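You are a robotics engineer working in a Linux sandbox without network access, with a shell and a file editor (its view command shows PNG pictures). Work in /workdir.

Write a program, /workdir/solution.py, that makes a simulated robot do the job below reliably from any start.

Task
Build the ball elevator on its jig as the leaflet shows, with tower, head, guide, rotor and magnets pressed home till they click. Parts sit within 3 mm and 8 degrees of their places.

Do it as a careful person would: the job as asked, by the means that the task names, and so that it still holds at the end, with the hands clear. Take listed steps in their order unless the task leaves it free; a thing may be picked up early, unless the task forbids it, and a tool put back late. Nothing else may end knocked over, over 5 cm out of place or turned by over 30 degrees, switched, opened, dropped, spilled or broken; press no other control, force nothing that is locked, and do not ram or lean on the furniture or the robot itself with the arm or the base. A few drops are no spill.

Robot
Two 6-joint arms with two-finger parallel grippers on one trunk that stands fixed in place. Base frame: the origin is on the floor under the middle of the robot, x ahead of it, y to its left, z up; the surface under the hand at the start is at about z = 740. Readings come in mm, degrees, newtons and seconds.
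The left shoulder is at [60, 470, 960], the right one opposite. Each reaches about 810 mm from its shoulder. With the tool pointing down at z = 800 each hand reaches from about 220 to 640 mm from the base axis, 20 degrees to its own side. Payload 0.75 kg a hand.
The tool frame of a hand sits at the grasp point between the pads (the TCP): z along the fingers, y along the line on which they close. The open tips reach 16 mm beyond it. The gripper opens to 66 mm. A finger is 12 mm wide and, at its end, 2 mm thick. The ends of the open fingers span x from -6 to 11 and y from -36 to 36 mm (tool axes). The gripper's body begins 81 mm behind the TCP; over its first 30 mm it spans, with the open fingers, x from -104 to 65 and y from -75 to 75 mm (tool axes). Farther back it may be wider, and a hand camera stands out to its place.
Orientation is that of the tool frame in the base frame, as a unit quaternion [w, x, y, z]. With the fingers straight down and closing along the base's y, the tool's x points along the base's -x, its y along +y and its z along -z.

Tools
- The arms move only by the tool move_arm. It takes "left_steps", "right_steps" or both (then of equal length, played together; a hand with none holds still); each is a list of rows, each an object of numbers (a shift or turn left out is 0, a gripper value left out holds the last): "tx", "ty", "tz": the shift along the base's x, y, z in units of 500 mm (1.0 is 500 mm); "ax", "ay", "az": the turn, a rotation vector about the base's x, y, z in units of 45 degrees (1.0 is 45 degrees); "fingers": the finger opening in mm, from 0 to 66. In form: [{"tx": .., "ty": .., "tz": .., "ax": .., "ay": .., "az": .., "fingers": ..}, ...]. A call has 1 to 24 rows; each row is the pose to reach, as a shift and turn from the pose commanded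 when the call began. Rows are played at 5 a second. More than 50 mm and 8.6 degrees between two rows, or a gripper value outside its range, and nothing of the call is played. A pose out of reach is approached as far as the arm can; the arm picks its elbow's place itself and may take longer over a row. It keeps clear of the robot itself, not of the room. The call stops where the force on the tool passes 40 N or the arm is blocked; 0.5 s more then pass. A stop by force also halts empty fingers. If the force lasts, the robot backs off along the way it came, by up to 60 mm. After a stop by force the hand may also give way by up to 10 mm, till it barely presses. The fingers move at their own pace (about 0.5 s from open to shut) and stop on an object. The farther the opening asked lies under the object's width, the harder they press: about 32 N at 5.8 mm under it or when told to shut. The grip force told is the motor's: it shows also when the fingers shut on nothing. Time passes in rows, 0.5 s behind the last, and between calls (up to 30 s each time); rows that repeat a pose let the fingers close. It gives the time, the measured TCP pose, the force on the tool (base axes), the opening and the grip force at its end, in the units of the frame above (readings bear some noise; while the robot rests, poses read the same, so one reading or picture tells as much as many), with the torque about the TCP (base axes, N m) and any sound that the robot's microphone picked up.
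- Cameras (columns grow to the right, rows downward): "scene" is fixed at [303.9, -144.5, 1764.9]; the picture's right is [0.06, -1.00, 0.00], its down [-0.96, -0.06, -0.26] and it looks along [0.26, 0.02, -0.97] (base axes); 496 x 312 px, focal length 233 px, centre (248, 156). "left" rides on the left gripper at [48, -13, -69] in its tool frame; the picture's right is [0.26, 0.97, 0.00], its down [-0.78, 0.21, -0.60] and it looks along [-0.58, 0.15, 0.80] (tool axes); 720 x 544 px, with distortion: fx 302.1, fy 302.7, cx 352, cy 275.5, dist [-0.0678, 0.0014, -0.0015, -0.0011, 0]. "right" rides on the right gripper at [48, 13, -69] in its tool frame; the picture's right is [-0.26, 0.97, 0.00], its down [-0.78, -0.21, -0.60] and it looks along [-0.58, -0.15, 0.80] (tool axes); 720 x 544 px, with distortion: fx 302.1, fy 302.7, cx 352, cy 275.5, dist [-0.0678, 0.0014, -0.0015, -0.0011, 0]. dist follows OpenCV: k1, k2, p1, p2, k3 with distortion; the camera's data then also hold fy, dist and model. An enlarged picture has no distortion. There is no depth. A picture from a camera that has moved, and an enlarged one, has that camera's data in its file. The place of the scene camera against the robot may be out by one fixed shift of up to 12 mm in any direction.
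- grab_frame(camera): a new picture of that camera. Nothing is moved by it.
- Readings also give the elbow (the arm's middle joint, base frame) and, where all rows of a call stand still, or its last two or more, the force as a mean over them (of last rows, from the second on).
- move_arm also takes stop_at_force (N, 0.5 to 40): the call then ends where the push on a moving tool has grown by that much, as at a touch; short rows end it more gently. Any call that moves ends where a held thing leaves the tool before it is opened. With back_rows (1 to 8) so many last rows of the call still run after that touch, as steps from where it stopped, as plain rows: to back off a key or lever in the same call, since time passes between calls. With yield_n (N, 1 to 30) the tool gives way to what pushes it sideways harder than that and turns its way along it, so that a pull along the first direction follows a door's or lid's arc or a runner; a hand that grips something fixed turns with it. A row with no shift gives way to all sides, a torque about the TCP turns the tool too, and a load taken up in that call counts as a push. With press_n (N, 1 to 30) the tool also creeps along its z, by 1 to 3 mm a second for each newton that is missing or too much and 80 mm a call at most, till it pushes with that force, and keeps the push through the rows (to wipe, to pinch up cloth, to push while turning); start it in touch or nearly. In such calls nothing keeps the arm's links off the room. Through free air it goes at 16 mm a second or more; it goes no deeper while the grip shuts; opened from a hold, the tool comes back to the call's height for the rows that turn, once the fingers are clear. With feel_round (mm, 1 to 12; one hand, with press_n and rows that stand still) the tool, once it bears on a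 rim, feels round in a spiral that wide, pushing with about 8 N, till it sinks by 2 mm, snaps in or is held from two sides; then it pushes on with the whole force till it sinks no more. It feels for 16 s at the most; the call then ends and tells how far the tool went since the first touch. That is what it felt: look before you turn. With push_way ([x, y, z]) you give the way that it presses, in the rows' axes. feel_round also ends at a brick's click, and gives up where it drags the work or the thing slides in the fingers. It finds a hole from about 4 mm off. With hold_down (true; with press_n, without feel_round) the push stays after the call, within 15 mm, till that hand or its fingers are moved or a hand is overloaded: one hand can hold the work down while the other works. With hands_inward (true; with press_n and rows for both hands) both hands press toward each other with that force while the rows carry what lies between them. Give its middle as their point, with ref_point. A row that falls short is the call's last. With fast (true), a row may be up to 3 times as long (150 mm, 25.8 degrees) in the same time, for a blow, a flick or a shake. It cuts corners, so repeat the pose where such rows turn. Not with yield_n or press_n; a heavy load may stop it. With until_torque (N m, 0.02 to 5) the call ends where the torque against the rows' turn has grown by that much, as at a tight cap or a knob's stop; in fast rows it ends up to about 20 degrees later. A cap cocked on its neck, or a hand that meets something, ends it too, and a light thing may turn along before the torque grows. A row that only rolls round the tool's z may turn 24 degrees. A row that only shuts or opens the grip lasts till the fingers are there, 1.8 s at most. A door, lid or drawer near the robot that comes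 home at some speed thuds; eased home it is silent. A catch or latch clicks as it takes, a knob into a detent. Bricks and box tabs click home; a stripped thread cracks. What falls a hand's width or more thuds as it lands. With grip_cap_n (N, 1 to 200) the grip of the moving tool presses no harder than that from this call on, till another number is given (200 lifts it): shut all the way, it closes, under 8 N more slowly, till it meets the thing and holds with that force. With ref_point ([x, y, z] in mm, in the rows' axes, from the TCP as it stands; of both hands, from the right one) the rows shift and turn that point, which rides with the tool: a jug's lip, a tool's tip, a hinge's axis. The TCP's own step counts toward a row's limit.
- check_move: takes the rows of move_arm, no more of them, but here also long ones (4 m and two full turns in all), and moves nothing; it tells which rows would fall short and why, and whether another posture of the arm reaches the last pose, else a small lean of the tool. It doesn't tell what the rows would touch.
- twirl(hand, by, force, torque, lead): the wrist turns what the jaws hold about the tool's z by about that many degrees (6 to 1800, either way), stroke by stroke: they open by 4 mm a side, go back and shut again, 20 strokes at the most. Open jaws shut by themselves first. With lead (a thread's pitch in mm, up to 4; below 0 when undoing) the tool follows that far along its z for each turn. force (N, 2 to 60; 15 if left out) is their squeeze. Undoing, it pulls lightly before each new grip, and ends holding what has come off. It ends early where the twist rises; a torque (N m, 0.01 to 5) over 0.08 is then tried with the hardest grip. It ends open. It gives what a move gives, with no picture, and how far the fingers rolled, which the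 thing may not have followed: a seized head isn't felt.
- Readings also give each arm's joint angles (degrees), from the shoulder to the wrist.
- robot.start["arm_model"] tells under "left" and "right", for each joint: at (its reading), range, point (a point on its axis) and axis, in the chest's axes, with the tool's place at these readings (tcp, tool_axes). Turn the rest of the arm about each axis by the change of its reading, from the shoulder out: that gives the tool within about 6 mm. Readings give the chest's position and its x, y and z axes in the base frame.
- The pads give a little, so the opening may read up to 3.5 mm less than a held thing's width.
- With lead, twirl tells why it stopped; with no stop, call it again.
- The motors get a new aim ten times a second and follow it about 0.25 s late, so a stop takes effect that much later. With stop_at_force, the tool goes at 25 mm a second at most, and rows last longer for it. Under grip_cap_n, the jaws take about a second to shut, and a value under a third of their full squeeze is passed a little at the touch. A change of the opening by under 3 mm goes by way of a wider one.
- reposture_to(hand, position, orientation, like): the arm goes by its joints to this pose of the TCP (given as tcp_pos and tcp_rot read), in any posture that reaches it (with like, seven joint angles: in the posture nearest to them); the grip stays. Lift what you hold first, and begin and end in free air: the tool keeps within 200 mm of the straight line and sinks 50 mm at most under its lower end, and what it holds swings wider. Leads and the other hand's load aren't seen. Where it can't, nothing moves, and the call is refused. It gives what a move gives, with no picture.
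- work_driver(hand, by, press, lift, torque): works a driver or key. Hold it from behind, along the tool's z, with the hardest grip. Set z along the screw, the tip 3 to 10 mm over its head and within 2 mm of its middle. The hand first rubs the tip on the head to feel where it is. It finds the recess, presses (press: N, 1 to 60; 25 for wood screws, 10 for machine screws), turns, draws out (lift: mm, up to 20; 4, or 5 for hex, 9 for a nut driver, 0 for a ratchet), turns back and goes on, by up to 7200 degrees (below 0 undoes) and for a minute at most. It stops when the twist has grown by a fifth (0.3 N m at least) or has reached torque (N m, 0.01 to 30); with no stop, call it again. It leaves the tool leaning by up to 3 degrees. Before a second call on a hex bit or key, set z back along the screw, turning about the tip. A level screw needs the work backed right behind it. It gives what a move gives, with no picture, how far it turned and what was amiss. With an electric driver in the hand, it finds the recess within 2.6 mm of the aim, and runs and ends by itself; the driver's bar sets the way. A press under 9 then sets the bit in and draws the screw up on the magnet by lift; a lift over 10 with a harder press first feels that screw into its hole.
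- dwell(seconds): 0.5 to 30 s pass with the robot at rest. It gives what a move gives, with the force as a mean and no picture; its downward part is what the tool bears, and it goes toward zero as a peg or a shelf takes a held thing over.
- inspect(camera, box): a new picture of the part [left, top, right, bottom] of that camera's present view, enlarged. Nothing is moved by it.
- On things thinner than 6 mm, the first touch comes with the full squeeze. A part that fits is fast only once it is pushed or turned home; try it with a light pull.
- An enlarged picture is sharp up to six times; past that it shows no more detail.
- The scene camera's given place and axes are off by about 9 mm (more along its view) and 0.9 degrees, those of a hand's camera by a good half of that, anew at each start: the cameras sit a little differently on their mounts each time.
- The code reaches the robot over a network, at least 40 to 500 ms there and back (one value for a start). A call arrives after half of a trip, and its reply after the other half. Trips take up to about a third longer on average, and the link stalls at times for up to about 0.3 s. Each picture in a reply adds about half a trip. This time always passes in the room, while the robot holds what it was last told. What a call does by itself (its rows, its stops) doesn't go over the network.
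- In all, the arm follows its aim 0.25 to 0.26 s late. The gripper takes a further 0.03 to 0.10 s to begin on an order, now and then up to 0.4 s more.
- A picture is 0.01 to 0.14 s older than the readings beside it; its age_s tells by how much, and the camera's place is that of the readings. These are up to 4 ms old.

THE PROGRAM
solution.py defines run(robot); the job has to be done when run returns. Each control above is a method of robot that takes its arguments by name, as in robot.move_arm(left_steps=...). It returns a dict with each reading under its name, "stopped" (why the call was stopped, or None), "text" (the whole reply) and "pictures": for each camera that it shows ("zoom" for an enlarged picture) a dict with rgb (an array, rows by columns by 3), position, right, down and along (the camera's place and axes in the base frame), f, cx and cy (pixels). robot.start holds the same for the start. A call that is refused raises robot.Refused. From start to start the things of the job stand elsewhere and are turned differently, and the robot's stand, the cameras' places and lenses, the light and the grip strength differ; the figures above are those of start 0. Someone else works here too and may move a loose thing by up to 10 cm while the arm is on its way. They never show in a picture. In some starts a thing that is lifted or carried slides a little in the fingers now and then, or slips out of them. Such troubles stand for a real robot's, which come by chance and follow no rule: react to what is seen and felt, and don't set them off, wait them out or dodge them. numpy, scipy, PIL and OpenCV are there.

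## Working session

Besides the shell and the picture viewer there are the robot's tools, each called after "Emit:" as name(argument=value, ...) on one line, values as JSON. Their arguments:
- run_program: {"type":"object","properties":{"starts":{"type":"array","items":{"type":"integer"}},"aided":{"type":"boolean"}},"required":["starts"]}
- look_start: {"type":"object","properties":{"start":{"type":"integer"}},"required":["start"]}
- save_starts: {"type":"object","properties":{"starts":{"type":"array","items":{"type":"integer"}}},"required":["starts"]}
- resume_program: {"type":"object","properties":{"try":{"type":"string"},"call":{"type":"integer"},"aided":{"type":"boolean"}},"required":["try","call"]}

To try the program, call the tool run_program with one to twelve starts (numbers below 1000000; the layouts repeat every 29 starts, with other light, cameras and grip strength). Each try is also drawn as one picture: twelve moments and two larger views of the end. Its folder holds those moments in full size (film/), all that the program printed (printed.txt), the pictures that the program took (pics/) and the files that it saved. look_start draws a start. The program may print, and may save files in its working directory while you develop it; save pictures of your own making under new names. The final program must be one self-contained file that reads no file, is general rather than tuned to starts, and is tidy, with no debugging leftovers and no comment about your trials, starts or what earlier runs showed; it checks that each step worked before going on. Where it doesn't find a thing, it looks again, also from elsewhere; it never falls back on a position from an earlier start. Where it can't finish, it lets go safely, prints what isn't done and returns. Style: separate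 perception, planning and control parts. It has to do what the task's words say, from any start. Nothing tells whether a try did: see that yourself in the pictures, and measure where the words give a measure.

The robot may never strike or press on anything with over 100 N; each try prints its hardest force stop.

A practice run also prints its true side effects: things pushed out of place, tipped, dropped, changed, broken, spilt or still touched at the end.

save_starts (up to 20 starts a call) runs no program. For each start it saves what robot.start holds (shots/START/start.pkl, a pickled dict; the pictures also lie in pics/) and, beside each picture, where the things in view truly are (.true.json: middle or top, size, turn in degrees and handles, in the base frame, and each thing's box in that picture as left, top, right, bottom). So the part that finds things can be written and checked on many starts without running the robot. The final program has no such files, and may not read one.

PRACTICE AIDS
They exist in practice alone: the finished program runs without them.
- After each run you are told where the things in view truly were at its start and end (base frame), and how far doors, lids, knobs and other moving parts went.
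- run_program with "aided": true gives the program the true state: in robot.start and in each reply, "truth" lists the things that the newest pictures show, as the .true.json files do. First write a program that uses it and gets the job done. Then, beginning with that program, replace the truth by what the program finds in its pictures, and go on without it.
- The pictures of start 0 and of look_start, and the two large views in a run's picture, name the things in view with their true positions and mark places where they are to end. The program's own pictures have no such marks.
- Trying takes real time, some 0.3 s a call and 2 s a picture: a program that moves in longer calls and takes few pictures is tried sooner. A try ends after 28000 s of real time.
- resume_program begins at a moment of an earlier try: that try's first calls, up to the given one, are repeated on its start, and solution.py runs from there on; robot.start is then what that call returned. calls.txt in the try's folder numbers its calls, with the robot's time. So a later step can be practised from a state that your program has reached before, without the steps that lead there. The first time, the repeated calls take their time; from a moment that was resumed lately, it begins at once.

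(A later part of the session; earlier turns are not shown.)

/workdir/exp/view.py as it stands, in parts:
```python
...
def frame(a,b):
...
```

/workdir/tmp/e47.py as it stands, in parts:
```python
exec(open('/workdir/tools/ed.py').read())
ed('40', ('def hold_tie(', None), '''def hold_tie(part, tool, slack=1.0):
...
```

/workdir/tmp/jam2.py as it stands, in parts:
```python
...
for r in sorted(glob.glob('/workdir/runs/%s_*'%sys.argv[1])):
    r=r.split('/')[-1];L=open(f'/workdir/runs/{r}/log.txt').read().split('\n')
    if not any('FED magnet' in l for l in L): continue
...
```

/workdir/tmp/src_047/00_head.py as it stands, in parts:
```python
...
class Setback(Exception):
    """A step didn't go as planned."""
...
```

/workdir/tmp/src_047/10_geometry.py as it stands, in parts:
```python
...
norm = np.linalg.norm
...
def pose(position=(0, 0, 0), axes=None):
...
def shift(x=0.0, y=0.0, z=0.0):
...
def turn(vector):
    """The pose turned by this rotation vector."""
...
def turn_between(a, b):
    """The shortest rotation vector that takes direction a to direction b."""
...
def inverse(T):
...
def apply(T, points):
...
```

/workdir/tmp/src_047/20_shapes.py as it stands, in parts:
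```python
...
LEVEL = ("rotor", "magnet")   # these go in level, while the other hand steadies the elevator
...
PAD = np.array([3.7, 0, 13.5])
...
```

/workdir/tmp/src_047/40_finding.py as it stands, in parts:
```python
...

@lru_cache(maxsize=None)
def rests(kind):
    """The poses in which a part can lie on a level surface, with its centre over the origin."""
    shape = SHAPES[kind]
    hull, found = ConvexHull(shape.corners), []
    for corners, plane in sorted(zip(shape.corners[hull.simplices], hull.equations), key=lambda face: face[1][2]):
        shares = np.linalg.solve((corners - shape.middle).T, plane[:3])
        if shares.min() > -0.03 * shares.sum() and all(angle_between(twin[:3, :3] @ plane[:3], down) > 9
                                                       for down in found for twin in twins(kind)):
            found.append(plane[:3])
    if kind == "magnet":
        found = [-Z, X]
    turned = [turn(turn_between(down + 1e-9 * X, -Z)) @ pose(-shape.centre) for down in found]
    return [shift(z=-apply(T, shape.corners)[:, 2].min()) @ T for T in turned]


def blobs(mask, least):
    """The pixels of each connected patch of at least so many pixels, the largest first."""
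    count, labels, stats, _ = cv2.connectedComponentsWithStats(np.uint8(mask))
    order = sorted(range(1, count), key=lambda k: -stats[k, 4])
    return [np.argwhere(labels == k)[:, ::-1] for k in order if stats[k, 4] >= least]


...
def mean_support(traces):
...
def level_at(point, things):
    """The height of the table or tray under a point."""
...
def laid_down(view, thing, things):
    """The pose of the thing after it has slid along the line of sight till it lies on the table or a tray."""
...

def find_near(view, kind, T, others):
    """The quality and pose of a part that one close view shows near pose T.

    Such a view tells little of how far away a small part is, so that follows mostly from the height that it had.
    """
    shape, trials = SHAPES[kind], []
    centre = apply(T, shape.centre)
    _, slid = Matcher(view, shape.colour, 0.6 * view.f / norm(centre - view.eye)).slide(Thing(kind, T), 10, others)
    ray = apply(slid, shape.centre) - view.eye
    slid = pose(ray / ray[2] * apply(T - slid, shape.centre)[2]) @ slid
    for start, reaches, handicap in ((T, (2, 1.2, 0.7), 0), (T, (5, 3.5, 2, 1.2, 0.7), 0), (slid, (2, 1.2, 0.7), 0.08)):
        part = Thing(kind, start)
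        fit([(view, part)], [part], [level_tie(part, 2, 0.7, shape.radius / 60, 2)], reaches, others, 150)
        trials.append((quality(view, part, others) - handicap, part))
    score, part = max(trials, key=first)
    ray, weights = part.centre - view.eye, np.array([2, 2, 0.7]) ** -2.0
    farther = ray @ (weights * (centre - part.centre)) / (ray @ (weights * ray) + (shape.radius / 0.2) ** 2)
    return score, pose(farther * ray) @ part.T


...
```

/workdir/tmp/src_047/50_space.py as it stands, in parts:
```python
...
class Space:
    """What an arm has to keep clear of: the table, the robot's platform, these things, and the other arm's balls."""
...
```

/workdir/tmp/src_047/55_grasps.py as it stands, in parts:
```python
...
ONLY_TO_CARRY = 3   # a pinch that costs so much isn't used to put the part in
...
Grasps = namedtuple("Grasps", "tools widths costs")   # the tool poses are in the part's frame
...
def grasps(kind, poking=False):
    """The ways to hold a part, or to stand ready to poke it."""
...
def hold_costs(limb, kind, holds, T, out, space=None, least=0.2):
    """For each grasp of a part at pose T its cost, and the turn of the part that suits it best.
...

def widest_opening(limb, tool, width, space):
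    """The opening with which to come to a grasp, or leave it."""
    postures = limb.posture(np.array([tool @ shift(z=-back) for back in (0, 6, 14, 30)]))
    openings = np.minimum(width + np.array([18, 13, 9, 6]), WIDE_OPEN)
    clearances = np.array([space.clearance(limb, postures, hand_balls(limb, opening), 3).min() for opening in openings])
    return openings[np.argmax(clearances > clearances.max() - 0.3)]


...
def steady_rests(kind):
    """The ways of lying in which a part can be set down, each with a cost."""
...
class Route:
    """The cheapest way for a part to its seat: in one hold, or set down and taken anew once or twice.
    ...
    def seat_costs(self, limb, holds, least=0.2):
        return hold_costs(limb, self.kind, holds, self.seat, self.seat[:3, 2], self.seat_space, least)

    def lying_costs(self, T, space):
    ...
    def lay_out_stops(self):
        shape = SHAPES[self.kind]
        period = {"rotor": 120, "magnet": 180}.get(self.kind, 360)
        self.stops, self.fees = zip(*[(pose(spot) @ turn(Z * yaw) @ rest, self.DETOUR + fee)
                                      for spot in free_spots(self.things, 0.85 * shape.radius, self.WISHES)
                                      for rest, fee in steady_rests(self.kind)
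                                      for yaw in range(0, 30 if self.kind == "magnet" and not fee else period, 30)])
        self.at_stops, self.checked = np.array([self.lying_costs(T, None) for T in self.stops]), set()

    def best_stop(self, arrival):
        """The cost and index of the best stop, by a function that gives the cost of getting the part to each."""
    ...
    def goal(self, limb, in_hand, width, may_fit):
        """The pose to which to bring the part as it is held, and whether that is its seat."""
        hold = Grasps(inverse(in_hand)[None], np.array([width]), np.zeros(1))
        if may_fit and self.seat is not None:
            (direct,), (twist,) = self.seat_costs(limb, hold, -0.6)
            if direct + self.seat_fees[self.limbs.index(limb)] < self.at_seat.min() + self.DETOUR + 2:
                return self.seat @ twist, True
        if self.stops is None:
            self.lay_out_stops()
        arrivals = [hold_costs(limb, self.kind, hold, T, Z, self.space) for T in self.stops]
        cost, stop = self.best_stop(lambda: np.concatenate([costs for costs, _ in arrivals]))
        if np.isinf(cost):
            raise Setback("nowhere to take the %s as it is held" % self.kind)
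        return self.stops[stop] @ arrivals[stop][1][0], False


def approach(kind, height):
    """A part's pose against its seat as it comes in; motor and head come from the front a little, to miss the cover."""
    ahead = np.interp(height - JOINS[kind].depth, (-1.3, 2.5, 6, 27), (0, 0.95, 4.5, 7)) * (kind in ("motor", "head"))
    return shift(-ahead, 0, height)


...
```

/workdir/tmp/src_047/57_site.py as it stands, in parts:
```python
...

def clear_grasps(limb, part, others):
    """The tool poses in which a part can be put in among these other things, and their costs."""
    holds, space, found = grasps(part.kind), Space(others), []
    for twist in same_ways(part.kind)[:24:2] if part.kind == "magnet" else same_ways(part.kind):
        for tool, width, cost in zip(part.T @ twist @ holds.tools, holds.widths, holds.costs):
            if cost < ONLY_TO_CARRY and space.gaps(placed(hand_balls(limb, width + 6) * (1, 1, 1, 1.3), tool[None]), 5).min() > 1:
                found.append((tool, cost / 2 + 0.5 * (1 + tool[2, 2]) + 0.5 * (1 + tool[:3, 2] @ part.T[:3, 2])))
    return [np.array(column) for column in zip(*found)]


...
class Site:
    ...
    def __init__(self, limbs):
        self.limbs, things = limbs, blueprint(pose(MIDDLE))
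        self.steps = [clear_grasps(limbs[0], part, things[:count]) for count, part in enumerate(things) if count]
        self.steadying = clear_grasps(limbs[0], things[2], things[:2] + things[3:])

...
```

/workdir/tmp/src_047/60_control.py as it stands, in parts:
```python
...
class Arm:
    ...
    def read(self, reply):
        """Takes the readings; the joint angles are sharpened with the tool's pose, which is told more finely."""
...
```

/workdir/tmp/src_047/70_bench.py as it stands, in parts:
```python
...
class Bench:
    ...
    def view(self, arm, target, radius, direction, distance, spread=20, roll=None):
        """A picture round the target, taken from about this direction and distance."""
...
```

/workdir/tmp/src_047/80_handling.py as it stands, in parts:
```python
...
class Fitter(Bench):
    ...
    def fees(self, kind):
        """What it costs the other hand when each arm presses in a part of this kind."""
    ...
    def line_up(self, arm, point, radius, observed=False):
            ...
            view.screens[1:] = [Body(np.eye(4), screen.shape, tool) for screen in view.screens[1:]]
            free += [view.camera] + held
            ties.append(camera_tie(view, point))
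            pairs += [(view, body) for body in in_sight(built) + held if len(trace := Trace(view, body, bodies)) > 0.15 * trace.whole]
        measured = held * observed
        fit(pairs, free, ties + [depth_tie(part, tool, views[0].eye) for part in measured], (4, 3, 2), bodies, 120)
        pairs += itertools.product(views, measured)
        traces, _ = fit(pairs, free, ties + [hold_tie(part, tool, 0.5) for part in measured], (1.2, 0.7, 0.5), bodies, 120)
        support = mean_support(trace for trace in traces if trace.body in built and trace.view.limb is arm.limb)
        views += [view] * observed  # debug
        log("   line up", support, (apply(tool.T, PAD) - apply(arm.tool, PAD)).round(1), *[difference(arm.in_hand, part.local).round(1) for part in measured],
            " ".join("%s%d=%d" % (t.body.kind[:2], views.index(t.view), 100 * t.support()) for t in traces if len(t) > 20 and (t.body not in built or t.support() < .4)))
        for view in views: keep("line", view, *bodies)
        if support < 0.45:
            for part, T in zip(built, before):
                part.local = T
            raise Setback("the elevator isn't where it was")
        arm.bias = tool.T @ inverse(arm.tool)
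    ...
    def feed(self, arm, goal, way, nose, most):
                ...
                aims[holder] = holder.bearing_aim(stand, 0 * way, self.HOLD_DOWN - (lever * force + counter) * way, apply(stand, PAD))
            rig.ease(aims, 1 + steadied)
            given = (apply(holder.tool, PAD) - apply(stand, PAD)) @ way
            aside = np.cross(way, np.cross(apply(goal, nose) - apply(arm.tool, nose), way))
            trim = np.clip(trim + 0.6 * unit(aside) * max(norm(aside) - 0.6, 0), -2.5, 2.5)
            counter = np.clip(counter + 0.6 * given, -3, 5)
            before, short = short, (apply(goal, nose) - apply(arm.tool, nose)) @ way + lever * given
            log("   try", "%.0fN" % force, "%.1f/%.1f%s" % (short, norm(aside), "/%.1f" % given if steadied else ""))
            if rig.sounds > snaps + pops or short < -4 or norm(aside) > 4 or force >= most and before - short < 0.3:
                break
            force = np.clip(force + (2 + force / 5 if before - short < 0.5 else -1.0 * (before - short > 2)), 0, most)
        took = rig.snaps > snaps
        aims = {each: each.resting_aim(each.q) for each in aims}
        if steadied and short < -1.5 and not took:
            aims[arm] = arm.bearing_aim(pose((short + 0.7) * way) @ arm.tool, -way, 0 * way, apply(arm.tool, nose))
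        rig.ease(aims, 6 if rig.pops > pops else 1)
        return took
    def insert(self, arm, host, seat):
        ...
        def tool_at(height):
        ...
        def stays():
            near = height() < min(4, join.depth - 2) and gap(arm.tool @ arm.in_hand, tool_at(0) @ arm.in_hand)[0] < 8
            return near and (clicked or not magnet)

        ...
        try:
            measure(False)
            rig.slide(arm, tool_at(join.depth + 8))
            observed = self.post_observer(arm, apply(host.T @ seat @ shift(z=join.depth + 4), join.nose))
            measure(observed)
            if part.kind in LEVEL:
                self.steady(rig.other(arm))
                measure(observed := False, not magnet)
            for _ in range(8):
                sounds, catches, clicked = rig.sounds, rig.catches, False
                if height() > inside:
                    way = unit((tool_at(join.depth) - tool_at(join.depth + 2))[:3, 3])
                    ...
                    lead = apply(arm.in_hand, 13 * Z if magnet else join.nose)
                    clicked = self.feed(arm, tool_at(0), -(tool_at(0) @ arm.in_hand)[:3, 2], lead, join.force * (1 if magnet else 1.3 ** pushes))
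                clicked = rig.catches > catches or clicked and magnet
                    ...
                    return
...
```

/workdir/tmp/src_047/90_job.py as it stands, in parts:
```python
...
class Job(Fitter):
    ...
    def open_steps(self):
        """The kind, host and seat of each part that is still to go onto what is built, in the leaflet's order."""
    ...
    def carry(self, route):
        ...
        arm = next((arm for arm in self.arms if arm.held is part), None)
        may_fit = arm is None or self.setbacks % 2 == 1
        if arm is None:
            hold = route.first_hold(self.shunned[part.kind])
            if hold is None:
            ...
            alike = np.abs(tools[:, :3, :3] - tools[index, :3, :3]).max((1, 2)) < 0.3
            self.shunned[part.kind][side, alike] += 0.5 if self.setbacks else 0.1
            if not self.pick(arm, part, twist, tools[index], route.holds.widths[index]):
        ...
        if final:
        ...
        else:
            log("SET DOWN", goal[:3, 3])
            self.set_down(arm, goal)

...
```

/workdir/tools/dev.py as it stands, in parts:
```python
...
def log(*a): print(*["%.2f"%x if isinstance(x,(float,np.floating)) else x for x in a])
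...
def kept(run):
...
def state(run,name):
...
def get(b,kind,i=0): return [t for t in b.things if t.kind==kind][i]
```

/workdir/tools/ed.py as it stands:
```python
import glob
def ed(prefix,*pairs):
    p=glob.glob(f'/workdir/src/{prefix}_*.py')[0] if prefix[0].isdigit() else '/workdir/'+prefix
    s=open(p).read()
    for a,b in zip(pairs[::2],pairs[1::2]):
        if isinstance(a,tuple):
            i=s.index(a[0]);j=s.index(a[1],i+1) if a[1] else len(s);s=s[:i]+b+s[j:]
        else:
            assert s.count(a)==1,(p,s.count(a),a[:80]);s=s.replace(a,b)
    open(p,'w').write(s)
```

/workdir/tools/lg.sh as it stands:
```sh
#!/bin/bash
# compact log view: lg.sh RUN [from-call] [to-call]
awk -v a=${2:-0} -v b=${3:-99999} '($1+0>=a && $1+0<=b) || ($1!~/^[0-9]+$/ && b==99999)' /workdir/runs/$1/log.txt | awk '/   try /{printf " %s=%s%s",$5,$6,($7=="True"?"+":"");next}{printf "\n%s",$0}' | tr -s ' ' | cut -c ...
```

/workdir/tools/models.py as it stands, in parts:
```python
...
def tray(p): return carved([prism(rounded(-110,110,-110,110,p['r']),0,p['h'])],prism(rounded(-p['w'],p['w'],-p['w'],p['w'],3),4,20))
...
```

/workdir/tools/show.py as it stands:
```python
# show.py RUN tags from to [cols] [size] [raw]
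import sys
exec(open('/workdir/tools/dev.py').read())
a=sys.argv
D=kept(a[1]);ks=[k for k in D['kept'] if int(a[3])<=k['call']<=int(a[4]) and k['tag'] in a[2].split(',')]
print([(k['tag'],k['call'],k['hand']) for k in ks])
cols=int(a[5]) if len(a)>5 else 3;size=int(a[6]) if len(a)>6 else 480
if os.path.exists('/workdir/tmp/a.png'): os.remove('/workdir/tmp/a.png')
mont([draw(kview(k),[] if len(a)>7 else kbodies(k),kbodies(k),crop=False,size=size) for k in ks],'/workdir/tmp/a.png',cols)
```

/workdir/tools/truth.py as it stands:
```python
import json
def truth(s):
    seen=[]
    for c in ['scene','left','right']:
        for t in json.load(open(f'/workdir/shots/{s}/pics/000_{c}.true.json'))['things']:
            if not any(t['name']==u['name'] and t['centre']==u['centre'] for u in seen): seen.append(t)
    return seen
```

```bash
cd /workdir; cat src/35_map.py; export OMP_NUM_THREADS=1; cat > tmp/g2.py <<'E'
exec(open('/workdir/tools/dev.py').read())
j=state('047_start38',914);kind,host,seat=j.open_steps()[0]
a=[a for a in j.arms if a.held][0];p=a.held
r=Route(j.limbs,p,j.lying,host,seat,j.fees(kind))
print(inverse(a.in_hand)@pose(PAD),a.opening,r.at_seat.min(1),np.isfinite(r.at_seat).sum(1))
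r.lay_out_stops();hold=Grasps(inverse(a.in_hand)[None],np.array([a.opening]),np.zeros(1))
for d in (0,5,12): print(np.concatenate([hold_costs(a.limb,kind,hold,shift(z=d)@T,Z,r.space)[0] for T in r.stops]))
print((r.at_stops+r.at_seat).min((1,2)))
E
timeout 100 python3 tmp/g2.py; ls runs/047_start{33,38,40,41,36}/state_* | tr '\n' ' ' | sed 's/runs\/047_start//g; s/\/state//g; s/.pkl//g'
```

```text
# ======================================================================================================
# Perception: how the arms truly stand, and where the things are
# ======================================================================================================

class Limb(Chain):
    """An arm with what is known of its errors.

    These are six joint offsets, six gives under its own weight, six for its camera's seat, and three for the height
    and tilt of its stand against the table.
    """

    USUAL = np.r_[np.zeros(7), 0.01, 0.01, 0.18, 0.11, np.zeros(10)]
    SPREAD = np.r_[1.5, 1.5, 1.5, 3, 3, 3, 0.001, 0.015, 0.025, 0.05, 0.06, 0.001, 4, 4, 7, 0.4, 0.4, 0.4, 2, 0.35, 0.35]
    MOUNT, STAND = slice(12, 18), slice(18, 21)

    def __init__(self, hand, shoulder, told_mount):
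        super().__init__(hand, shoulder)
        self.hand, self.told_shoulder, self.told_mount = hand, self.shoulder, told_mount
        self.assume(self.USUAL)

    def assume(self, errors):
        rise, *tilt = errors[self.STAND]
        stand = shift(z=rise) @ turn_about(MIDDLE, tilt + [0])
        self.errors, self.mount = errors, nudged(self.told_mount, errors[self.MOUNT])
        self.shoulder, self.stand = apply(stand, self.told_shoulder), stand[:3, :3]

    def true(self, reading):
        return reading + self.errors[:6] + self.errors[6:12] * self.loads(reading)

    def reading(self, q):
        return q - self.errors[:6] - self.errors[6:12] * self.loads(q - self.errors[:6])

    def camera(self, reading):
        return self.tool(self.true(reading)) @ self.mount

    def camera_rates(self, reading):
        """The camera's step, in its own axes, for one unit of each error."""
        joints = carry_over(self.mount) @ self.rates(self.true(reading))
        stand = carry_over(pose(-MIDDLE) @ self.camera(reading))[:, 2:5]
        return np.hstack([joints, joints * self.loads(reading), np.eye(6), stand])

    def room(self, q):
        """How far (degrees) each posture stays from the nearest joint limit."""
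        reading = q - self.errors[:6]
        return np.minimum(reading - JOINT_LOW, JOINT_HIGH - reading).min(-1)


class Thing(Body):
    """A part of the kit, or something that stands near it."""

    def __init__(self, kind, T, on=None):
        super().__init__(T, SHAPES[kind], on)
        self.kind, self.seat = kind, None


def level_tie(body, across, height, tilt, yaw):
    """A tie to the body's present pose whose spreads are given in level axes about its centre."""
    return Tie(body, (across, across, height, tilt, tilt, yaw), axes=pose(body.shape.centre, body.T[:3, :3].T))


class Map:
    """Estimates the arms' errors and the things' poses together, from sightings by the hand cameras."""

    CAMERA_NOISE = np.diag(np.repeat([0.3, 0.1], 3) ** 2)

    def __init__(self, limbs):
        self.limbs, self.things, self.sightings = list(limbs), [], []
        shared = 0.9 * (np.arange(len(Limb.SPREAD)) >= Limb.STAND.start) * Limb.SPREAD ** 2
        self.covariance = np.diag(np.tile(Limb.SPREAD, 2) ** 2) + np.kron(1 - np.eye(2), np.diag(shared))
        self.expected = {limb: limb.errors.copy() for limb in self.limbs}

    def span(self, item):
        size = len(Limb.SPREAD)
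        if item in self.limbs:
            return np.arange(size) + size * self.limbs.index(item)
        return np.arange(6) + 2 * size + 6 * self.things.index(item)

    def seat_camera(self, limb, mount, covariance):
        errors, span = limb.errors.copy(), self.span(limb)[Limb.MOUNT]
        errors[Limb.MOUNT] = self.expected[limb][Limb.MOUNT] = difference(limb.told_mount, mount)
        limb.assume(errors)
        self.covariance[np.ix_(span, span)] = covariance + np.diag(np.array([0.2, 0.2, 0.4, 0.06, 0.06, 0.1]) ** 2)

    def add(self, thing, height=0.2, tilt=0.15):
        """Takes in a thing anew; only its height and tilt are known beforehand, to within these spreads."""
        self.drop(thing)
        self.things.append(thing)
        weights = level_tie(thing, 100, height, tilt, 30).weights
        self.expected[thing], self.covariance = thing.T, np.pad(self.covariance, (0, 6))
        self.covariance[-6:, -6:] = inverse(weights.T @ weights)

    def drop(self, thing):
        if thing in self.things:
            span = self.span(thing)
            self.covariance = np.delete(np.delete(self.covariance, span, 0), span, 1)
            self.things.remove(thing)
            self.sightings = [s for s in self.sightings if s[2] is not thing]

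    def note(self, view, thing, T, traces):
        """Notes that the view showed the thing at pose T, by these traces."""
        relative, at = inverse(view.camera.T) @ T, Body(T)
        information = 1e-4 * np.eye(6)
        for trace in traces:
            if len(trace) >= 8:
                J = trace.rates(at)
                information += J.T * trace.weights(0.6, 0.5)[1] @ J
        carried = carry_over(relative)
        depth = np.r_[0.004 * (thing.shape.centre - inverse(relative)[:3, 3]), 0, 0, 0]
        noise = carried @ self.CAMERA_NOISE @ carried.T + np.outer(depth, depth)
        noise += np.diag(np.repeat([0.1, 10 / thing.shape.radius], 3) ** 2)
        self.sightings.append((view.limb, view.reading, thing, relative, inverse(inverse(information) + noise)))

    def misses(self):
        """How far (mm) each open sighting is off the map."""
        return [gap(thing.T, limb.camera(reading) @ relative)[0] for limb, reading, thing, relative, _ in self.sightings]

    def solve(self, keep_open=False):
        """Brings everything into line with the sightings; unless they are kept open, they are then folded in."""
        prior = inverse(self.covariance)
        for leniency in (1e4, 300, 40, 40):
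            H = prior.copy()
            pull = prior @ np.concatenate([self.expected[limb] - limb.errors for limb in self.limbs]
                                          + [difference(thing.T, self.expected[thing]) for thing in self.things])
            for limb, reading, thing, relative, information in self.sightings:
                miss = difference(thing.T, limb.camera(reading) @ relative)
                J = np.hstack([-carry_over(relative) @ limb.camera_rates(reading), np.eye(6)])
                weighted = J.T @ information / (1 + miss @ information @ miss / leniency)
                span = np.r_[self.span(limb), self.span(thing)]
                H[np.ix_(span, span)] += weighted @ J
                pull[span] += weighted @ miss
            step = np.linalg.solve(H, pull)
            for limb in self.limbs:
                limb.assume(limb.errors + step[self.span(limb)])
            for thing in self.things:
                thing.local = nudged(thing.local, step[self.span(thing)])
        if not keep_open:
            self.covariance, self.sightings = inverse(H), []
            self.expected = {limb: limb.errors for limb in self.limbs} | {thing: thing.T for thing in self.things}

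[[-0.45  0.01 -0.89 -1.99]
 [ 0.01  1.   -0.    0.77]
 [ 0.89 -0.01 -0.45  7.53]
 [ 0.    0.    0.    1.  ]] 8.5 [ 3. inf] [5 0]
[inf inf inf inf inf inf inf inf inf inf inf inf inf inf inf inf inf inf inf inf inf inf inf inf inf inf inf inf]
[ inf 1.19 0.99 0.92 1.07 1.4  2.87  inf 0.91 0.97 0.92 1.   1.52 1.08  inf  inf  inf  inf  inf  inf  inf  inf 1.11 0.9  0.87 0.93 1.29 1.53]
[ inf 0.76 0.68 0.64 0.67 0.84 0.87  inf 0.64 0.68 0.65 0.68 0.79 0.68  inf  inf  inf  inf  inf  inf  inf  inf 0.66 0.63 0.6  0.63 0.73 0.78]
[3.7  8.34 8.33 8.24 8.49  inf 8.34 3.71 8.25 8.31 8.25 8.36  inf 8.49  inf  inf  inf  inf  inf  inf  inf 3.66 8.27 8.21 8.19 8.25 8.29 8.3 ]
33_0 33_1016 33_1081 33_1111 33_1139 33_1206 33_1279 33_1442 33_1459 33_169 33_200 33_230 33_275 33_305 33_347 33_397 33_448 33_490 33_527 33_557 33_620 33_657 33_760 33_918 33_944 33_960 33_986 36_0 36_1007 36_1029 36_175 36_215 36_263 36_302 36_334 36_388 36_450 36_477 36_507 36_553 36_586 36_604 36_622 36_627 36_645 36_666 36_699 36_723 36_741 36_746 36_764 36_785 36_803 36_821 36_826 36_844 36_866 36_884 36_902 36_907 36_925 36_947 36_966 36_984 36_989 38_0 38_1015 38_1032 38_1049 38_1066 38_173 38_204 38_238 38_272 38_315 38_362 38_402 38_436 38_493 38_610 38_650 38_682 38_721 38_782 38_898 38_914 38_930 38_947 38_964 38_981 38_998 40_0 40_1017 40_1033 40_1049 40_1218 40_1234 40_1384 40_1400 40_1415 40_174 40_212 40_257 40_300 40_330 40_383 40_441 40_491 40_524 40_565 40_628 40_687 40_850 40_866 41_0 41_1122 41_1137 41_1287 41_1302 41_1320 41_170 41_201 41_244 41_291 41_337 41_370 41_436 41_552 41_598 41_632 41_675 41_705 41_763 41_824 41_838 41_877 41_937 41_967 
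```

```bash
cd /workdir; export OMP_NUM_THREADS=1; cat > tmp/g3.py <<'E'
exec(open('/workdir/tools/dev.py').read())
import re
for r in sorted(glob.glob('/workdir/runs/04[67]_*')):
    r=r.split('/')[-1];L=open(f'/workdir/runs/{r}/log.txt').read().split('\n')
    K={k['call']:k for k in kept(r)['kept'] if k['tag']=='hold'};new=None;out=[]
    for l in L:
        w=l.split()
        if 'PICK' in l: new=w[w.index('PICK')+1]
        if 'SET DOWN' in l: new=None
        if 'line up' in l and new and new not in LEVEL:
            k=K[max(c for c in K if c<=int(w[0]))];t=k['screens'][0][0]
            if t[2,0]>0.55: out.append('%s@%s x%.2f s%s'%(new[:3],w[0],t[2,0],w[w.index('up')+1]))
            new=None
    if out: print(r,*out,sep=' | ')
E
timeout 200 python3 tmp/g3.py; python3 tools/show.py 047_start36 line 586 604 2 500 >/dev/null; W=170 tools/lg.sh 047_start36 553 606
```

```text
046_start1 | cov@584 x0.94 s0.80
046_start10 | cov@355 x0.76 s0.82 | gui@523 x0.94 s0.79
046_start11 | tow@280 x0.77 s0.87
046_start15 | tow@282 x0.64 s0.99
046_start16 | cov@349 x0.87 s0.78
046_start18 | tow@235 x0.64 s0.97 | cov@279 x0.94 s0.78 | gui@450 x0.76 s0.88
046_start3 | cov@354 x0.77 s0.84
046_start4 | tow@324 x0.86 s0.93
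046_start9 | tow@416 x0.64 s0.98 | cov@500 x0.87 s0.82
047_start29 | tow@277 x0.64 s0.88 | cov@387 x0.76 s0.81
047_start33 | tow@323 x0.86 s0.87
047_start34 | tow@303 x0.64 s0.99 | cov@345 x0.94 s0.85 | gui@558 x0.98 s0.76
047_start36 | cov@353 x0.86 s0.80 | hea@525 x0.77 s0.82 | gui@604 x0.97 s0.00 | gui@716 x0.97 s0.89 | gui@802 x0.97 s0.00 | gui@883 x0.97 s0.00 | gui@966 x0.97 s0.00 | gui@1047 x0.97 s0.00
047_start37 | tow@281 x0.64 s0.94 | cov@410 x0.76 s0.83
047_start38 | tow@380 x0.64 s0.97 | cov@456 x0.87 s0.85
047_start39 | cov@351 x0.76 s0.84 | gui@521 x0.94 s0.67
047_start40 | tow@276 x0.76 s0.89
047_start41 | tow@309 x0.76 s0.88 | cov@390 x0.77 s0.83 | gui@651 x0.94 s0.62
047_start43 | tow@277 x0.64 s0.99 | hea@487 x0.63 s0.87

 553 941 95 audit 2 mot -1 z0.0 0.0/0 cov 89 z-0.0 0.3/1 foo 83 z0.1 0.5/1 tow 79 z0.1 0.2/1 hea 81 z0.8 1.0/2
 553 941 95 SAVED 553
 553 941 96 route guide 8.58 4.40 inf best [4.4 inf] [1.2 0.62]
 553 941 96 PICK guide left [-0.62 0.79 0. ] [-0.79 -0.62 0. ] 52.50
 556 948 97 glance guide 0.89 [ 0.95 -0.72 -0.04] 0.35 t=-1.0,.6,.8
 559 952 97 glance guide 0.89 [-0.07 0.36 0.27] 0.25 t=-.3,-.6,-.1
 563 958 97 gripped guide 50.40 52.50 [0.89 0.64 0.05 0.08 0.17 0.02] q=36/86
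 565 960 97 hold guide 50.40 [-0.4 0.6 -1.3 -1.8 -0.2 1.2]
 565 960 97 SET DOWN [299.5 -45.5 752.66] q=87/89 0N=9.9/3.5 0N=5.4/1.2 0N=4.7/1.5 0N=3.9/0.7 0N=3.6/0.5 2N=3.5/0.6
 586 998 99 poses guide [0.93 0.15 0.07 0.06 0.02]
 586 998 99 pinpoint guide 0.93 [1.5, 20.0] [299.82 -46. 753.88] rise 3.14
 586 998 99 SAVED 586
 586 998 99 route guide 5.23 2.01 3.22 best [2.3 1.65] [1.2 0.62]
 586 998 99 PICK guide right [-0.98 0. -0.17] [0. 1. 0.] 13.30
 590 1008 99 glance guide 0.87 [-1.38 1.11 0.98] 0.66 t=1.3,.3,.3
 593 1012 100 glance guide 0.81 [ 0.66 -0.69 0.46] 0.21 t=.8,.3,.7
 597 1018 100 gripped guide 12.20 13.30 [-1.08 0.23 -0.72 -0.03 -0.15 0.11] q=65/94
 599 1021 100 hold guide 12.20 [-0.3 -0.4 0.5 0.3 1. -0.1] q=94/94
 604 1027 100 line up 0.00 [-0. -0. -0.] 
 604 1027 100 SETBACK the elevator isn't where it was
 604 1027 100 SAVED 604
```

View /workdir/tmp/a.png

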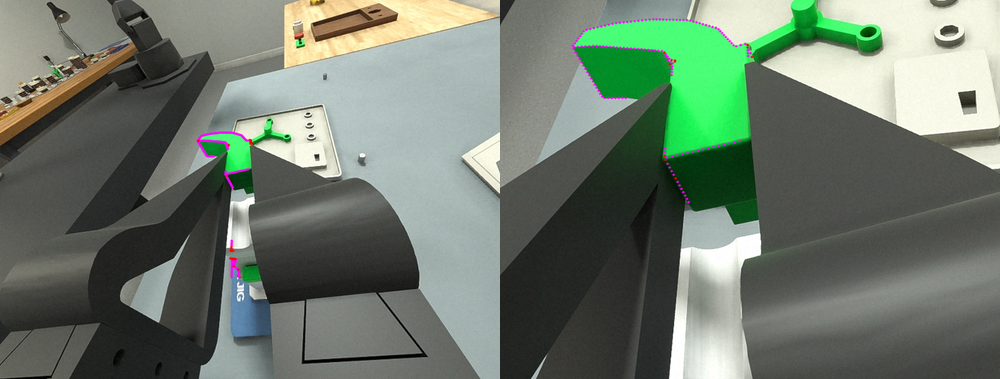

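```bash
cd /workdir; export OMP_NUM_THREADS=1; cat > tmp/e48.py <<'E'
exec(open('/workdir/tools/ed.py').read())
ed('55',
'''def widest_opening(''','''def fitting_costs(kind, tools):
    """What it costs to put a part in with the tool at these poses in its frame.

    From right above, the camera sees little past the fingers; and a magnet that is held from the side jams in its ring.
    """
    if kind == "magnet":
        return np.interp(-tools[:, 2, 2], (0.72, 0.86), (2.5, 0), left=np.inf)
    return np.interp(tools[:, 2, 0], (0.88, 0.98), (0, 2.5))


def widest_opening(''',
'''        return hold_costs(limb, self.kind, holds, self.seat, self.seat[:3, 2], self.seat_space, least)
''','''        costs, twists = hold_costs(limb, self.kind, holds, self.seat, self.seat[:3, 2], self.seat_space, least)
        return costs + fitting_costs(self.kind, holds.tools), twists
''',
'''        period = {"rotor": 120, "magnet": 180}.get(self.kind, 360)
''','''        period = {"rotor": 120, "magnet": 180}.get(self.kind, 360)
        as_found = [(laid_down(shape, self.part.T[:3, :3]), 2.5)] * (self.kind == "guide")
''',
'''for rest, fee in steady_rests(self.kind)
''','''for rest, fee in steady_rests(self.kind) + as_found
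''',
'''        """The pose to which to bring the part as it is held, and whether that is its seat."""
''','''        """The pose to which to bring the part as it is held, and whether that is its seat.

        Where the fingers reach past the part, it is let go from as low as they allow.
        """
''',
('        arrivals = [hold_costs(','\n\ndef approach'),'''        for lift in (shift(z=height) for height in (0, 3, 7, 14)):
            arrivals = [hold_costs(limb, self.kind, hold, lift @ T, Z, self.space) for T in self.stops]
            cost, stop = self.best_stop(lambda: np.concatenate([costs for costs, _ in arrivals]))
            if np.isfinite(cost):
                return lift @ self.stops[stop] @ arrivals[stop][1][0], False
        raise Setback("nowhere to take the %s as it is held" % self.kind)
''')
ed('57',
'''    holds, space, found = grasps(part.kind), Space(others), []
''','''    holds, space, found = grasps(part.kind), Space(others), []
    costs = np.where(holds.costs < ONLY_TO_CARRY, holds.costs / 2 + fitting * fitting_costs(part.kind, holds.tools), np.inf)
''',
'def clear_grasps(limb, part, others):\n    """The tool poses in which a part can be put in among','def clear_grasps(limb, part, others, fitting=True):\n    """The tool poses in which a part can be put in, or only held, among',
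'holds.widths, holds.costs):','holds.widths, costs):',
'if cost < ONLY_TO_CARRY and space','if np.isfinite(cost) and space',
'(tool, cost / 2 + 0.5','(tool, cost + 0.5',
'things[:2] + things[3:])','things[:2] + things[3:], False)')
ed('40',
'''def rests(kind):''','''def laid_down(shape, attitude):
    """The pose of a part in this attitude with its centre over the origin and its lowest point on the level."""
    T = pose(0 * Z, attitude) @ pose(-shape.centre)
    return shift(z=-apply(T, shape.corners)[:, 2].min()) @ T


def rests(kind):''',
'''    """The poses in which a part can lie on a level surface, with its centre over the origin."""''','''    """The poses in which a part can lie on a level surface."""''',
('    turned = [turn(turn_between(down','\n\ndef blobs'),'''    return [laid_down(shape, turn(turn_between(down + 1e-9 * X, -Z))[:3, :3]) for down in found]
''',
'''def find_near(''','''def surfaced(part, things):
    """A loose part's pose, raised if it is reckoned to reach into the table or tray."""
    lowest = min(apply(part.T, part.shape.corners), key=lambda corner: corner[2])
    return shift(z=max(0, min(level_at(lowest, things), level_at(part.centre, things)) - lowest[2])) @ part.T


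def find_near(''')
ed('80',
'''        support = mean_support(trace for trace in traces if trace.body in built and trace.view.limb is arm.limb)
''','''        seen = [trace for trace in traces if trace.body in built and len(trace) >= 8]
        own = [trace for trace in seen if trace.view.limb is arm.limb]
        support = next((mean_support(some) for some in (own, seen) if sum(map(len, some)) > 40), 1.0)
''',
'''or short < -4 or norm(aside) > 4''','''or short < -4 - 3 * steadied or norm(aside) > 4''',
'''tool_at(0) @ arm.in_hand)[0] < 8''','''tool_at(0) @ arm.in_hand)[0] < 10''',
'''for _ in range(8):
                sounds''','''for _ in range(5 if magnet else 8):
                sounds''',
'''join.force * (1 if magnet else 1.3 ** pushes))''','''join.force * 1.3 ** pushes)''')
ed('90',
'''        may_fit = arm is None or self.setbacks % 2 == 1
        if arm is None:
''','''        may_fit = arm is None or self.setbacks % 2 == 1 and part.kind != "magnet"
        if arm is None:
            part.local = surfaced(part, self.things)
''',
'''+= 0.5 if self.setbacks else 0.1''','''+= 0.1 + 0.5 * self.setbacks''')
E
python3 tmp/e48.py; grep -n "^def pose" -A8 src/10_geometry.py; (timeout 170 python3 tools/mock.py 047_start43 542 > tmp/m1.txt 2>&1 & timeout 170 python3 tools/mock.py 047_start29 513 > tmp/m2.txt 2>&1; wait); grep -v "^[0-9]* audit" tmp/m1.txt | cut -c1-130; echo; grep -v "^[0-9]* audit" tmp/m2.txt | cut -c1-130
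```

```text
20:def pose(position=(0, 0, 0), axes=None):
21-    T = np.eye(4)
22-    T[:3, 3] = position
23-    if axes is not None:
24-        T[:3, :3] = axes
25-    return T
26-
27-
28-def shift(x=0.0, y=0.0, z=0.0):
--
90:def poses(positions, axes):
91-    positions, _ = np.broadcast_arrays(positions, axes[..., 0])
92-    T = np.zeros(positions.shape[:-1] + (4, 4))
93-    T[..., :3, :3], T[..., :3, 3], T[..., 3, 3] = axes, positions, 1
94-    return T
95-
96-
97-def heading(azimuth, elevation=0.0):
98-    a, e = np.broadcast_arrays(np.multiply(azimuth, RAD), np.multiply(elevation, RAD))
Traceback (most recent call last):
  File "/workdir/tools/mock.py", line 39, in <module>
    try: j.build()
         ~~~~~~~^^
  File "/workdir/src/90_job.py", line 24, in build
    self.advance()
    ~~~~~~~~~~~~^^
  File "/workdir/src/90_job.py", line 48, in advance
    self.bring(*steps[0])
    ~~~~~~~~~~^^^^^^^^^^^
  File "/workdir/src/90_job.py", line 91, in bring
    self.carry(Route(self.limbs, part, self.lying, host, seat, self.fees(kind)))
    ~~~~~~~~~~^^^^^^^^^^^^^^^^^^^^^^^^^^^^^^^^^^^^^^^^^^^^^^^^^^^^^^^^^^^^^^^^^^
  File "/workdir/src/90_job.py", line 102, in carry
    hold = route.first_hold(self.shunned[part.kind])
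  File "/workdir/src/55_grasps.py", line 191, in first_hold
    cost, stop = self.best_stop(lambda: (self.at_stops + taking).min((1, 2)))
                 ~~~~~~~~~~~~~~^^^^^^^^^^^^^^^^^^^^^^^^^^^^^^^^^^^^^^^^^^^^^^
  File "/workdir/src/55_grasps.py", line 175, in best_stop
    self.lay_out_stops()
    ~~~~~~~~~~~~~~~~~~^^
  File "/workdir/src/55_grasps.py", line 165, in lay_out_stops
    as_found = [(laid_down(shape, self.part.T[:3, :3]), 2.5)] * (self.kind == "guide")
                 ~~~~~~~~~^^^^^^^^^^^^^^^^^^^^^^^^^^^^
TypeError: laid_down() missing 1 required positional argument: 'things'
['1 guide not in', '1 rotor not in', '3 magnet not in']

Traceback (most recent call last):
  File "/workdir/tools/mock.py", line 39, in <module>
    try: j.build()
         ~~~~~~~^^
  File "/workdir/src/90_job.py", line 24, in build
    self.advance()
    ~~~~~~~~~~~~^^
  File "/workdir/src/90_job.py", line 48, in advance
    self.bring(*steps[0])
    ~~~~~~~~~~^^^^^^^^^^^
  File "/workdir/src/90_job.py", line 91, in bring
    self.carry(Route(self.limbs, part, self.lying, host, seat, self.fees(kind)))
    ~~~~~~~~~~^^^^^^^^^^^^^^^^^^^^^^^^^^^^^^^^^^^^^^^^^^^^^^^^^^^^^^^^^^^^^^^^^^
  File "/workdir/src/90_job.py", line 102, in carry
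    hold = route.first_hold(self.shunned[part.kind])
  File "/workdir/src/55_grasps.py", line 191, in first_hold
    cost, stop = self.best_stop(lambda: (self.at_stops + taking).min((1, 2)))
                 ~~~~~~~~~~~~~~^^^^^^^^^^^^^^^^^^^^^^^^^^^^^^^^^^^^^^^^^^^^^^
  File "/workdir/src/55_grasps.py", line 175, in best_stop
    self.lay_out_stops()
    ~~~~~~~~~~~~~~~~~~^^
  File "/workdir/src/55_grasps.py", line 165, in lay_out_stops
    as_found = [(laid_down(shape, self.part.T[:3, :3]), 2.5)] * (self.kind == "guide")
                 ~~~~~~~~~^^^^^^^^^^^^^^^^^^^^^^^^^^^^
TypeError: laid_down() missing 1 required positional argument: 'things'
['1 guide not in', '1 rotor not in', '3 magnet not in']
```

```bash
cd /workdir; export OMP_NUM_THREADS=1; grep -n "def rest_pose\|def surfaced\|def fitting_costs" src/*.py; sed -i 's/laid_down(shape, /rest_pose(shape, /' src/40_finding.py src/55_grasps.py; grep -n "laid_down\|rest_pose" src/*.py; (timeout 170 python3 tools/mock.py 047_start43 542 > tmp/m1.txt 2>&1 & timeout 170 python3 tools/mock.py 047_start29 513 > tmp/m2.txt 2>&1; wait); grep -v "^[0-9]* audit" tmp/m1.txt | cut -c1-130; echo; grep -v "^[0-9]* audit" tmp/m2.txt | cut -c1-130
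```

```text
src/40_finding.py:369:def surfaced(part, things):
src/55_grasps.py:82:def fitting_costs(kind, tools):
src/40_finding.py:25:def rest_pose(shape, attitude):
src/40_finding.py:42:    return [rest_pose(shape, turn(turn_between(down + 1e-9 * X, -Z))[:3, :3]) for down in found]
src/40_finding.py:269:def laid_down(view, thing, things):
src/40_finding.py:303:        thing.local = laid_down(view, thing, things)
src/55_grasps.py:165:        as_found = [(rest_pose(shape, self.part.T[:3, :3]), 2.5)] * (self.kind == "guide")
Traceback (most recent call last):
  File "/workdir/tools/mock.py", line 39, in <module>
    try: j.build()
         ~~~~~~~^^
  File "/workdir/src/90_job.py", line 24, in build
    self.advance()
    ~~~~~~~~~~~~^^
  File "/workdir/src/90_job.py", line 48, in advance
    self.bring(*steps[0])
    ~~~~~~~~~~^^^^^^^^^^^
  File "/workdir/src/90_job.py", line 91, in bring
    self.carry(Route(self.limbs, part, self.lying, host, seat, self.fees(kind)))
    ~~~~~~~~~~^^^^^^^^^^^^^^^^^^^^^^^^^^^^^^^^^^^^^^^^^^^^^^^^^^^^^^^^^^^^^^^^^^
  File "/workdir/src/90_job.py", line 102, in carry
    hold = route.first_hold(self.shunned[part.kind])
  File "/workdir/src/55_grasps.py", line 191, in first_hold
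    cost, stop = self.best_stop(lambda: (self.at_stops + taking).min((1, 2)))
                 ~~~~~~~~~~~~~~^^^^^^^^^^^^^^^^^^^^^^^^^^^^^^^^^^^^^^^^^^^^^^
  File "/workdir/src/55_grasps.py", line 175, in best_stop
    self.lay_out_stops()
    ~~~~~~~~~~~~~~~~~~^^
  File "/workdir/src/55_grasps.py", line 165, in lay_out_stops
    as_found = [(rest_pose(shape, self.part.T[:3, :3]), 2.5)] * (self.kind == "guide")
                 ~~~~~~~~~^^^^^^^^^^^^^^^^^^^^^^^^^^^^
TypeError: unhashable type: 'numpy.ndarray'
['1 guide not in', '1 rotor not in', '3 magnet not in']

Traceback (most recent call last):
  File "/workdir/tools/mock.py", line 39, in <module>
    try: j.build()
         ~~~~~~~^^
  File "/workdir/src/90_job.py", line 24, in build
    self.advance()
    ~~~~~~~~~~~~^^
  File "/workdir/src/90_job.py", line 48, in advance
    self.bring(*steps[0])
    ~~~~~~~~~~^^^^^^^^^^^
  File "/workdir/src/90_job.py", line 91, in bring
    self.carry(Route(self.limbs, part, self.lying, host, seat, self.fees(kind)))
    ~~~~~~~~~~^^^^^^^^^^^^^^^^^^^^^^^^^^^^^^^^^^^^^^^^^^^^^^^^^^^^^^^^^^^^^^^^^^
  File "/workdir/src/90_job.py", line 102, in carry
    hold = route.first_hold(self.shunned[part.kind])
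  File "/workdir/src/55_grasps.py", line 191, in first_hold
    cost, stop = self.best_stop(lambda: (self.at_stops + taking).min((1, 2)))
                 ~~~~~~~~~~~~~~^^^^^^^^^^^^^^^^^^^^^^^^^^^^^^^^^^^^^^^^^^^^^^
  File "/workdir/src/55_grasps.py", line 175, in best_stop
    self.lay_out_stops()
    ~~~~~~~~~~~~~~~~~~^^
  File "/workdir/src/55_grasps.py", line 165, in lay_out_stops
    as_found = [(rest_pose(shape, self.part.T[:3, :3]), 2.5)] * (self.kind == "guide")
                 ~~~~~~~~~^^^^^^^^^^^^^^^^^^^^^^^^^^^^
TypeError: unhashable type: 'numpy.ndarray'
['1 guide not in', '1 rotor not in', '3 magnet not in']
```

```bash
cd /workdir; export OMP_NUM_THREADS=1; python3 - <<'E'
exec(open('/workdir/tools/ed.py').read())
ed('40','@lru_cache(maxsize=None)\ndef rest_pose','def rest_pose','def rests(kind)','@lru_cache(maxsize=None)\ndef rests(kind)')
E
(timeout 100 python3 tools/mock.py 047_start43 542 > tmp/m1.txt 2>&1 & timeout 100 python3 tools/mock.py 047_start29 513 > tmp/m2.txt 2>&1; wait;timeout 100 python3 tools/mock.py 047_start40 628 > tmp/m3.txt 2>&1 & timeout 100 python3 tools/mock.py 047_start38 914 > tmp/m4.txt 2>&1; wait); for i in 1 2 3 4; do grep -v "^[0-9]* audit\|STEADY" tmp/m$i.txt | tail -22| cut -c1-110; echo; done
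```

```text
Starting a step over: the magnet can't be reached
101 SETBACK the magnet can't be reached
Starting a step over: the magnet can't be reached
106 SETBACK the magnet can't be reached
Starting a step over: the magnet can't be reached
111 SETBACK the magnet can't be reached
Starting a step over: the magnet can't be reached
116 SETBACK the magnet can't be reached
Starting a step over: the magnet can't be reached
121 SETBACK the magnet can't be reached
Starting a step over: the magnet can't be reached
126 SETBACK the magnet can't be reached
Starting a step over: the magnet can't be reached
131 SETBACK the magnet can't be reached
Traceback (most recent call last):
  File "/workdir/tools/mock.py", line 39, in <module>
    try: j.build()
         ~~~~~~~^^
  File "/workdir/src/90_job.py", line 33, in build
    raise Setback("too many steps had to be done over")
Setback: too many steps had to be done over
['3 magnet not in']

4 PICK guide right [ 0.2   0.46 -0.87] [-0.91  0.41  0.  ] 8.40
12 SET DOWN [ 375.14 -289.4   755.06]
26 PICK guide right [-0.17  0.   -0.98] [ 0. -1.  0.] 13.30
44 FED guide [ 0.   0.   1.1 -0.   0.  -0. ] 3 0
48 PICK rotor right [ 0.32 -0.56 -0.77] [0.87 0.5  0.  ] 15.70
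75 FED rotor [-0.  -0.   0.5 -0.   0.  -0. ] 4 0
82 PICK magnet left [-0.17  0.   -0.98] [0. 1. 0.] 10
90 SET DOWN [420.  30. 744.]
104 PICK magnet right [-0.5   0.   -0.87] [0. 1. 0.] 10
129 FED magnet [-0.   0.   1.2 -0.   0.  -0. ] 5 0
136 PICK magnet left [-0.64  0.   -0.77] [0. 1. 0.] 10
144 SET DOWN [270.   0. 740.]
158 PICK magnet right [ 0.34  0.   -0.94] [0. 1. 0.] 10
182 FED magnet [ 0.  -0.   1.2 -0.  -0.  -0. ] 6 0
188 PICK magnet right [ 0.64  0.   -0.77] [0. 1. 0.] 10
212 FED magnet [ 0.  -0.   1.2  0.  -0.  -0. ] 7 0
[]

Starting a step over: the magnet can't be reached
71 SETBACK the magnet can't be reached
Starting a step over: the magnet can't be reached
76 SETBACK the magnet can't be reached
Starting a step over: the magnet can't be reached
81 SETBACK the magnet can't be reached
Starting a step over: the magnet can't be reached
86 SETBACK the magnet can't be reached
Starting a step over: the magnet can't be reached
91 SETBACK the magnet can't be reached
Starting a step over: the magnet can't be reached
96 SETBACK the magnet can't be reached
Starting a step over: the magnet can't be reached
101 SETBACK the magnet can't be reached
Traceback (most recent call last):
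  File "/workdir/tools/mock.py", line 39, in <module>
    try: j.build()
         ~~~~~~~^^
  File "/workdir/src/90_job.py", line 33, in build
    raise Setback("too many steps had to be done over")
Setback: too many steps had to be done over
['2 magnet not in']

    try: j.build()
         ~~~~~~~^^
  File "/workdir/src/90_job.py", line 24, in build
    self.advance()
    ~~~~~~~~~~~~^^
  File "/workdir/src/90_job.py", line 42, in advance
    self.recover()
    ~~~~~~~~~~~~^^
  File "/workdir/src/90_job.py", line 223, in recover
    self.search_near(part.centre)
    ~~~~~~~~~~~~~~~~^^^^^^^^^^^^^
  File "/workdir/src/70_bench.py", line 193, in search_near
    self.follow_clues([self.view(arm, place, 165, self.towards(arm, place, 68, aside), 300) for aside in (0, 7
    ~~~~~~~~~~~~~~~~~^^^^^^^^^^^^^^^^^^^^^^^^^^^^^^^^^^^^^^^^^^^^^^^^^^^^^^^^^^^^^^^^^^^^^^^^^^^^^^^^^^^^^^^^^
  File "/workdir/src/70_bench.py", line 210, in follow_clues
    clues, puzzles = Clues(views, self.lying), []
                     ~~~~~^^^^^^^^^^^^^^^^^^^
  File "/workdir/src/40_finding.py", line 189, in __init__
    gx, gy = (np.take_along_axis(g, np.hypot(*view.slopes(0)).argmax(-1)[..., None], -1)[..., 0] for g in view
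                                                                                                          ^^^^
AttributeError: 'NoneType' object has no attribute 'slopes'
['3 magnet not in']
```

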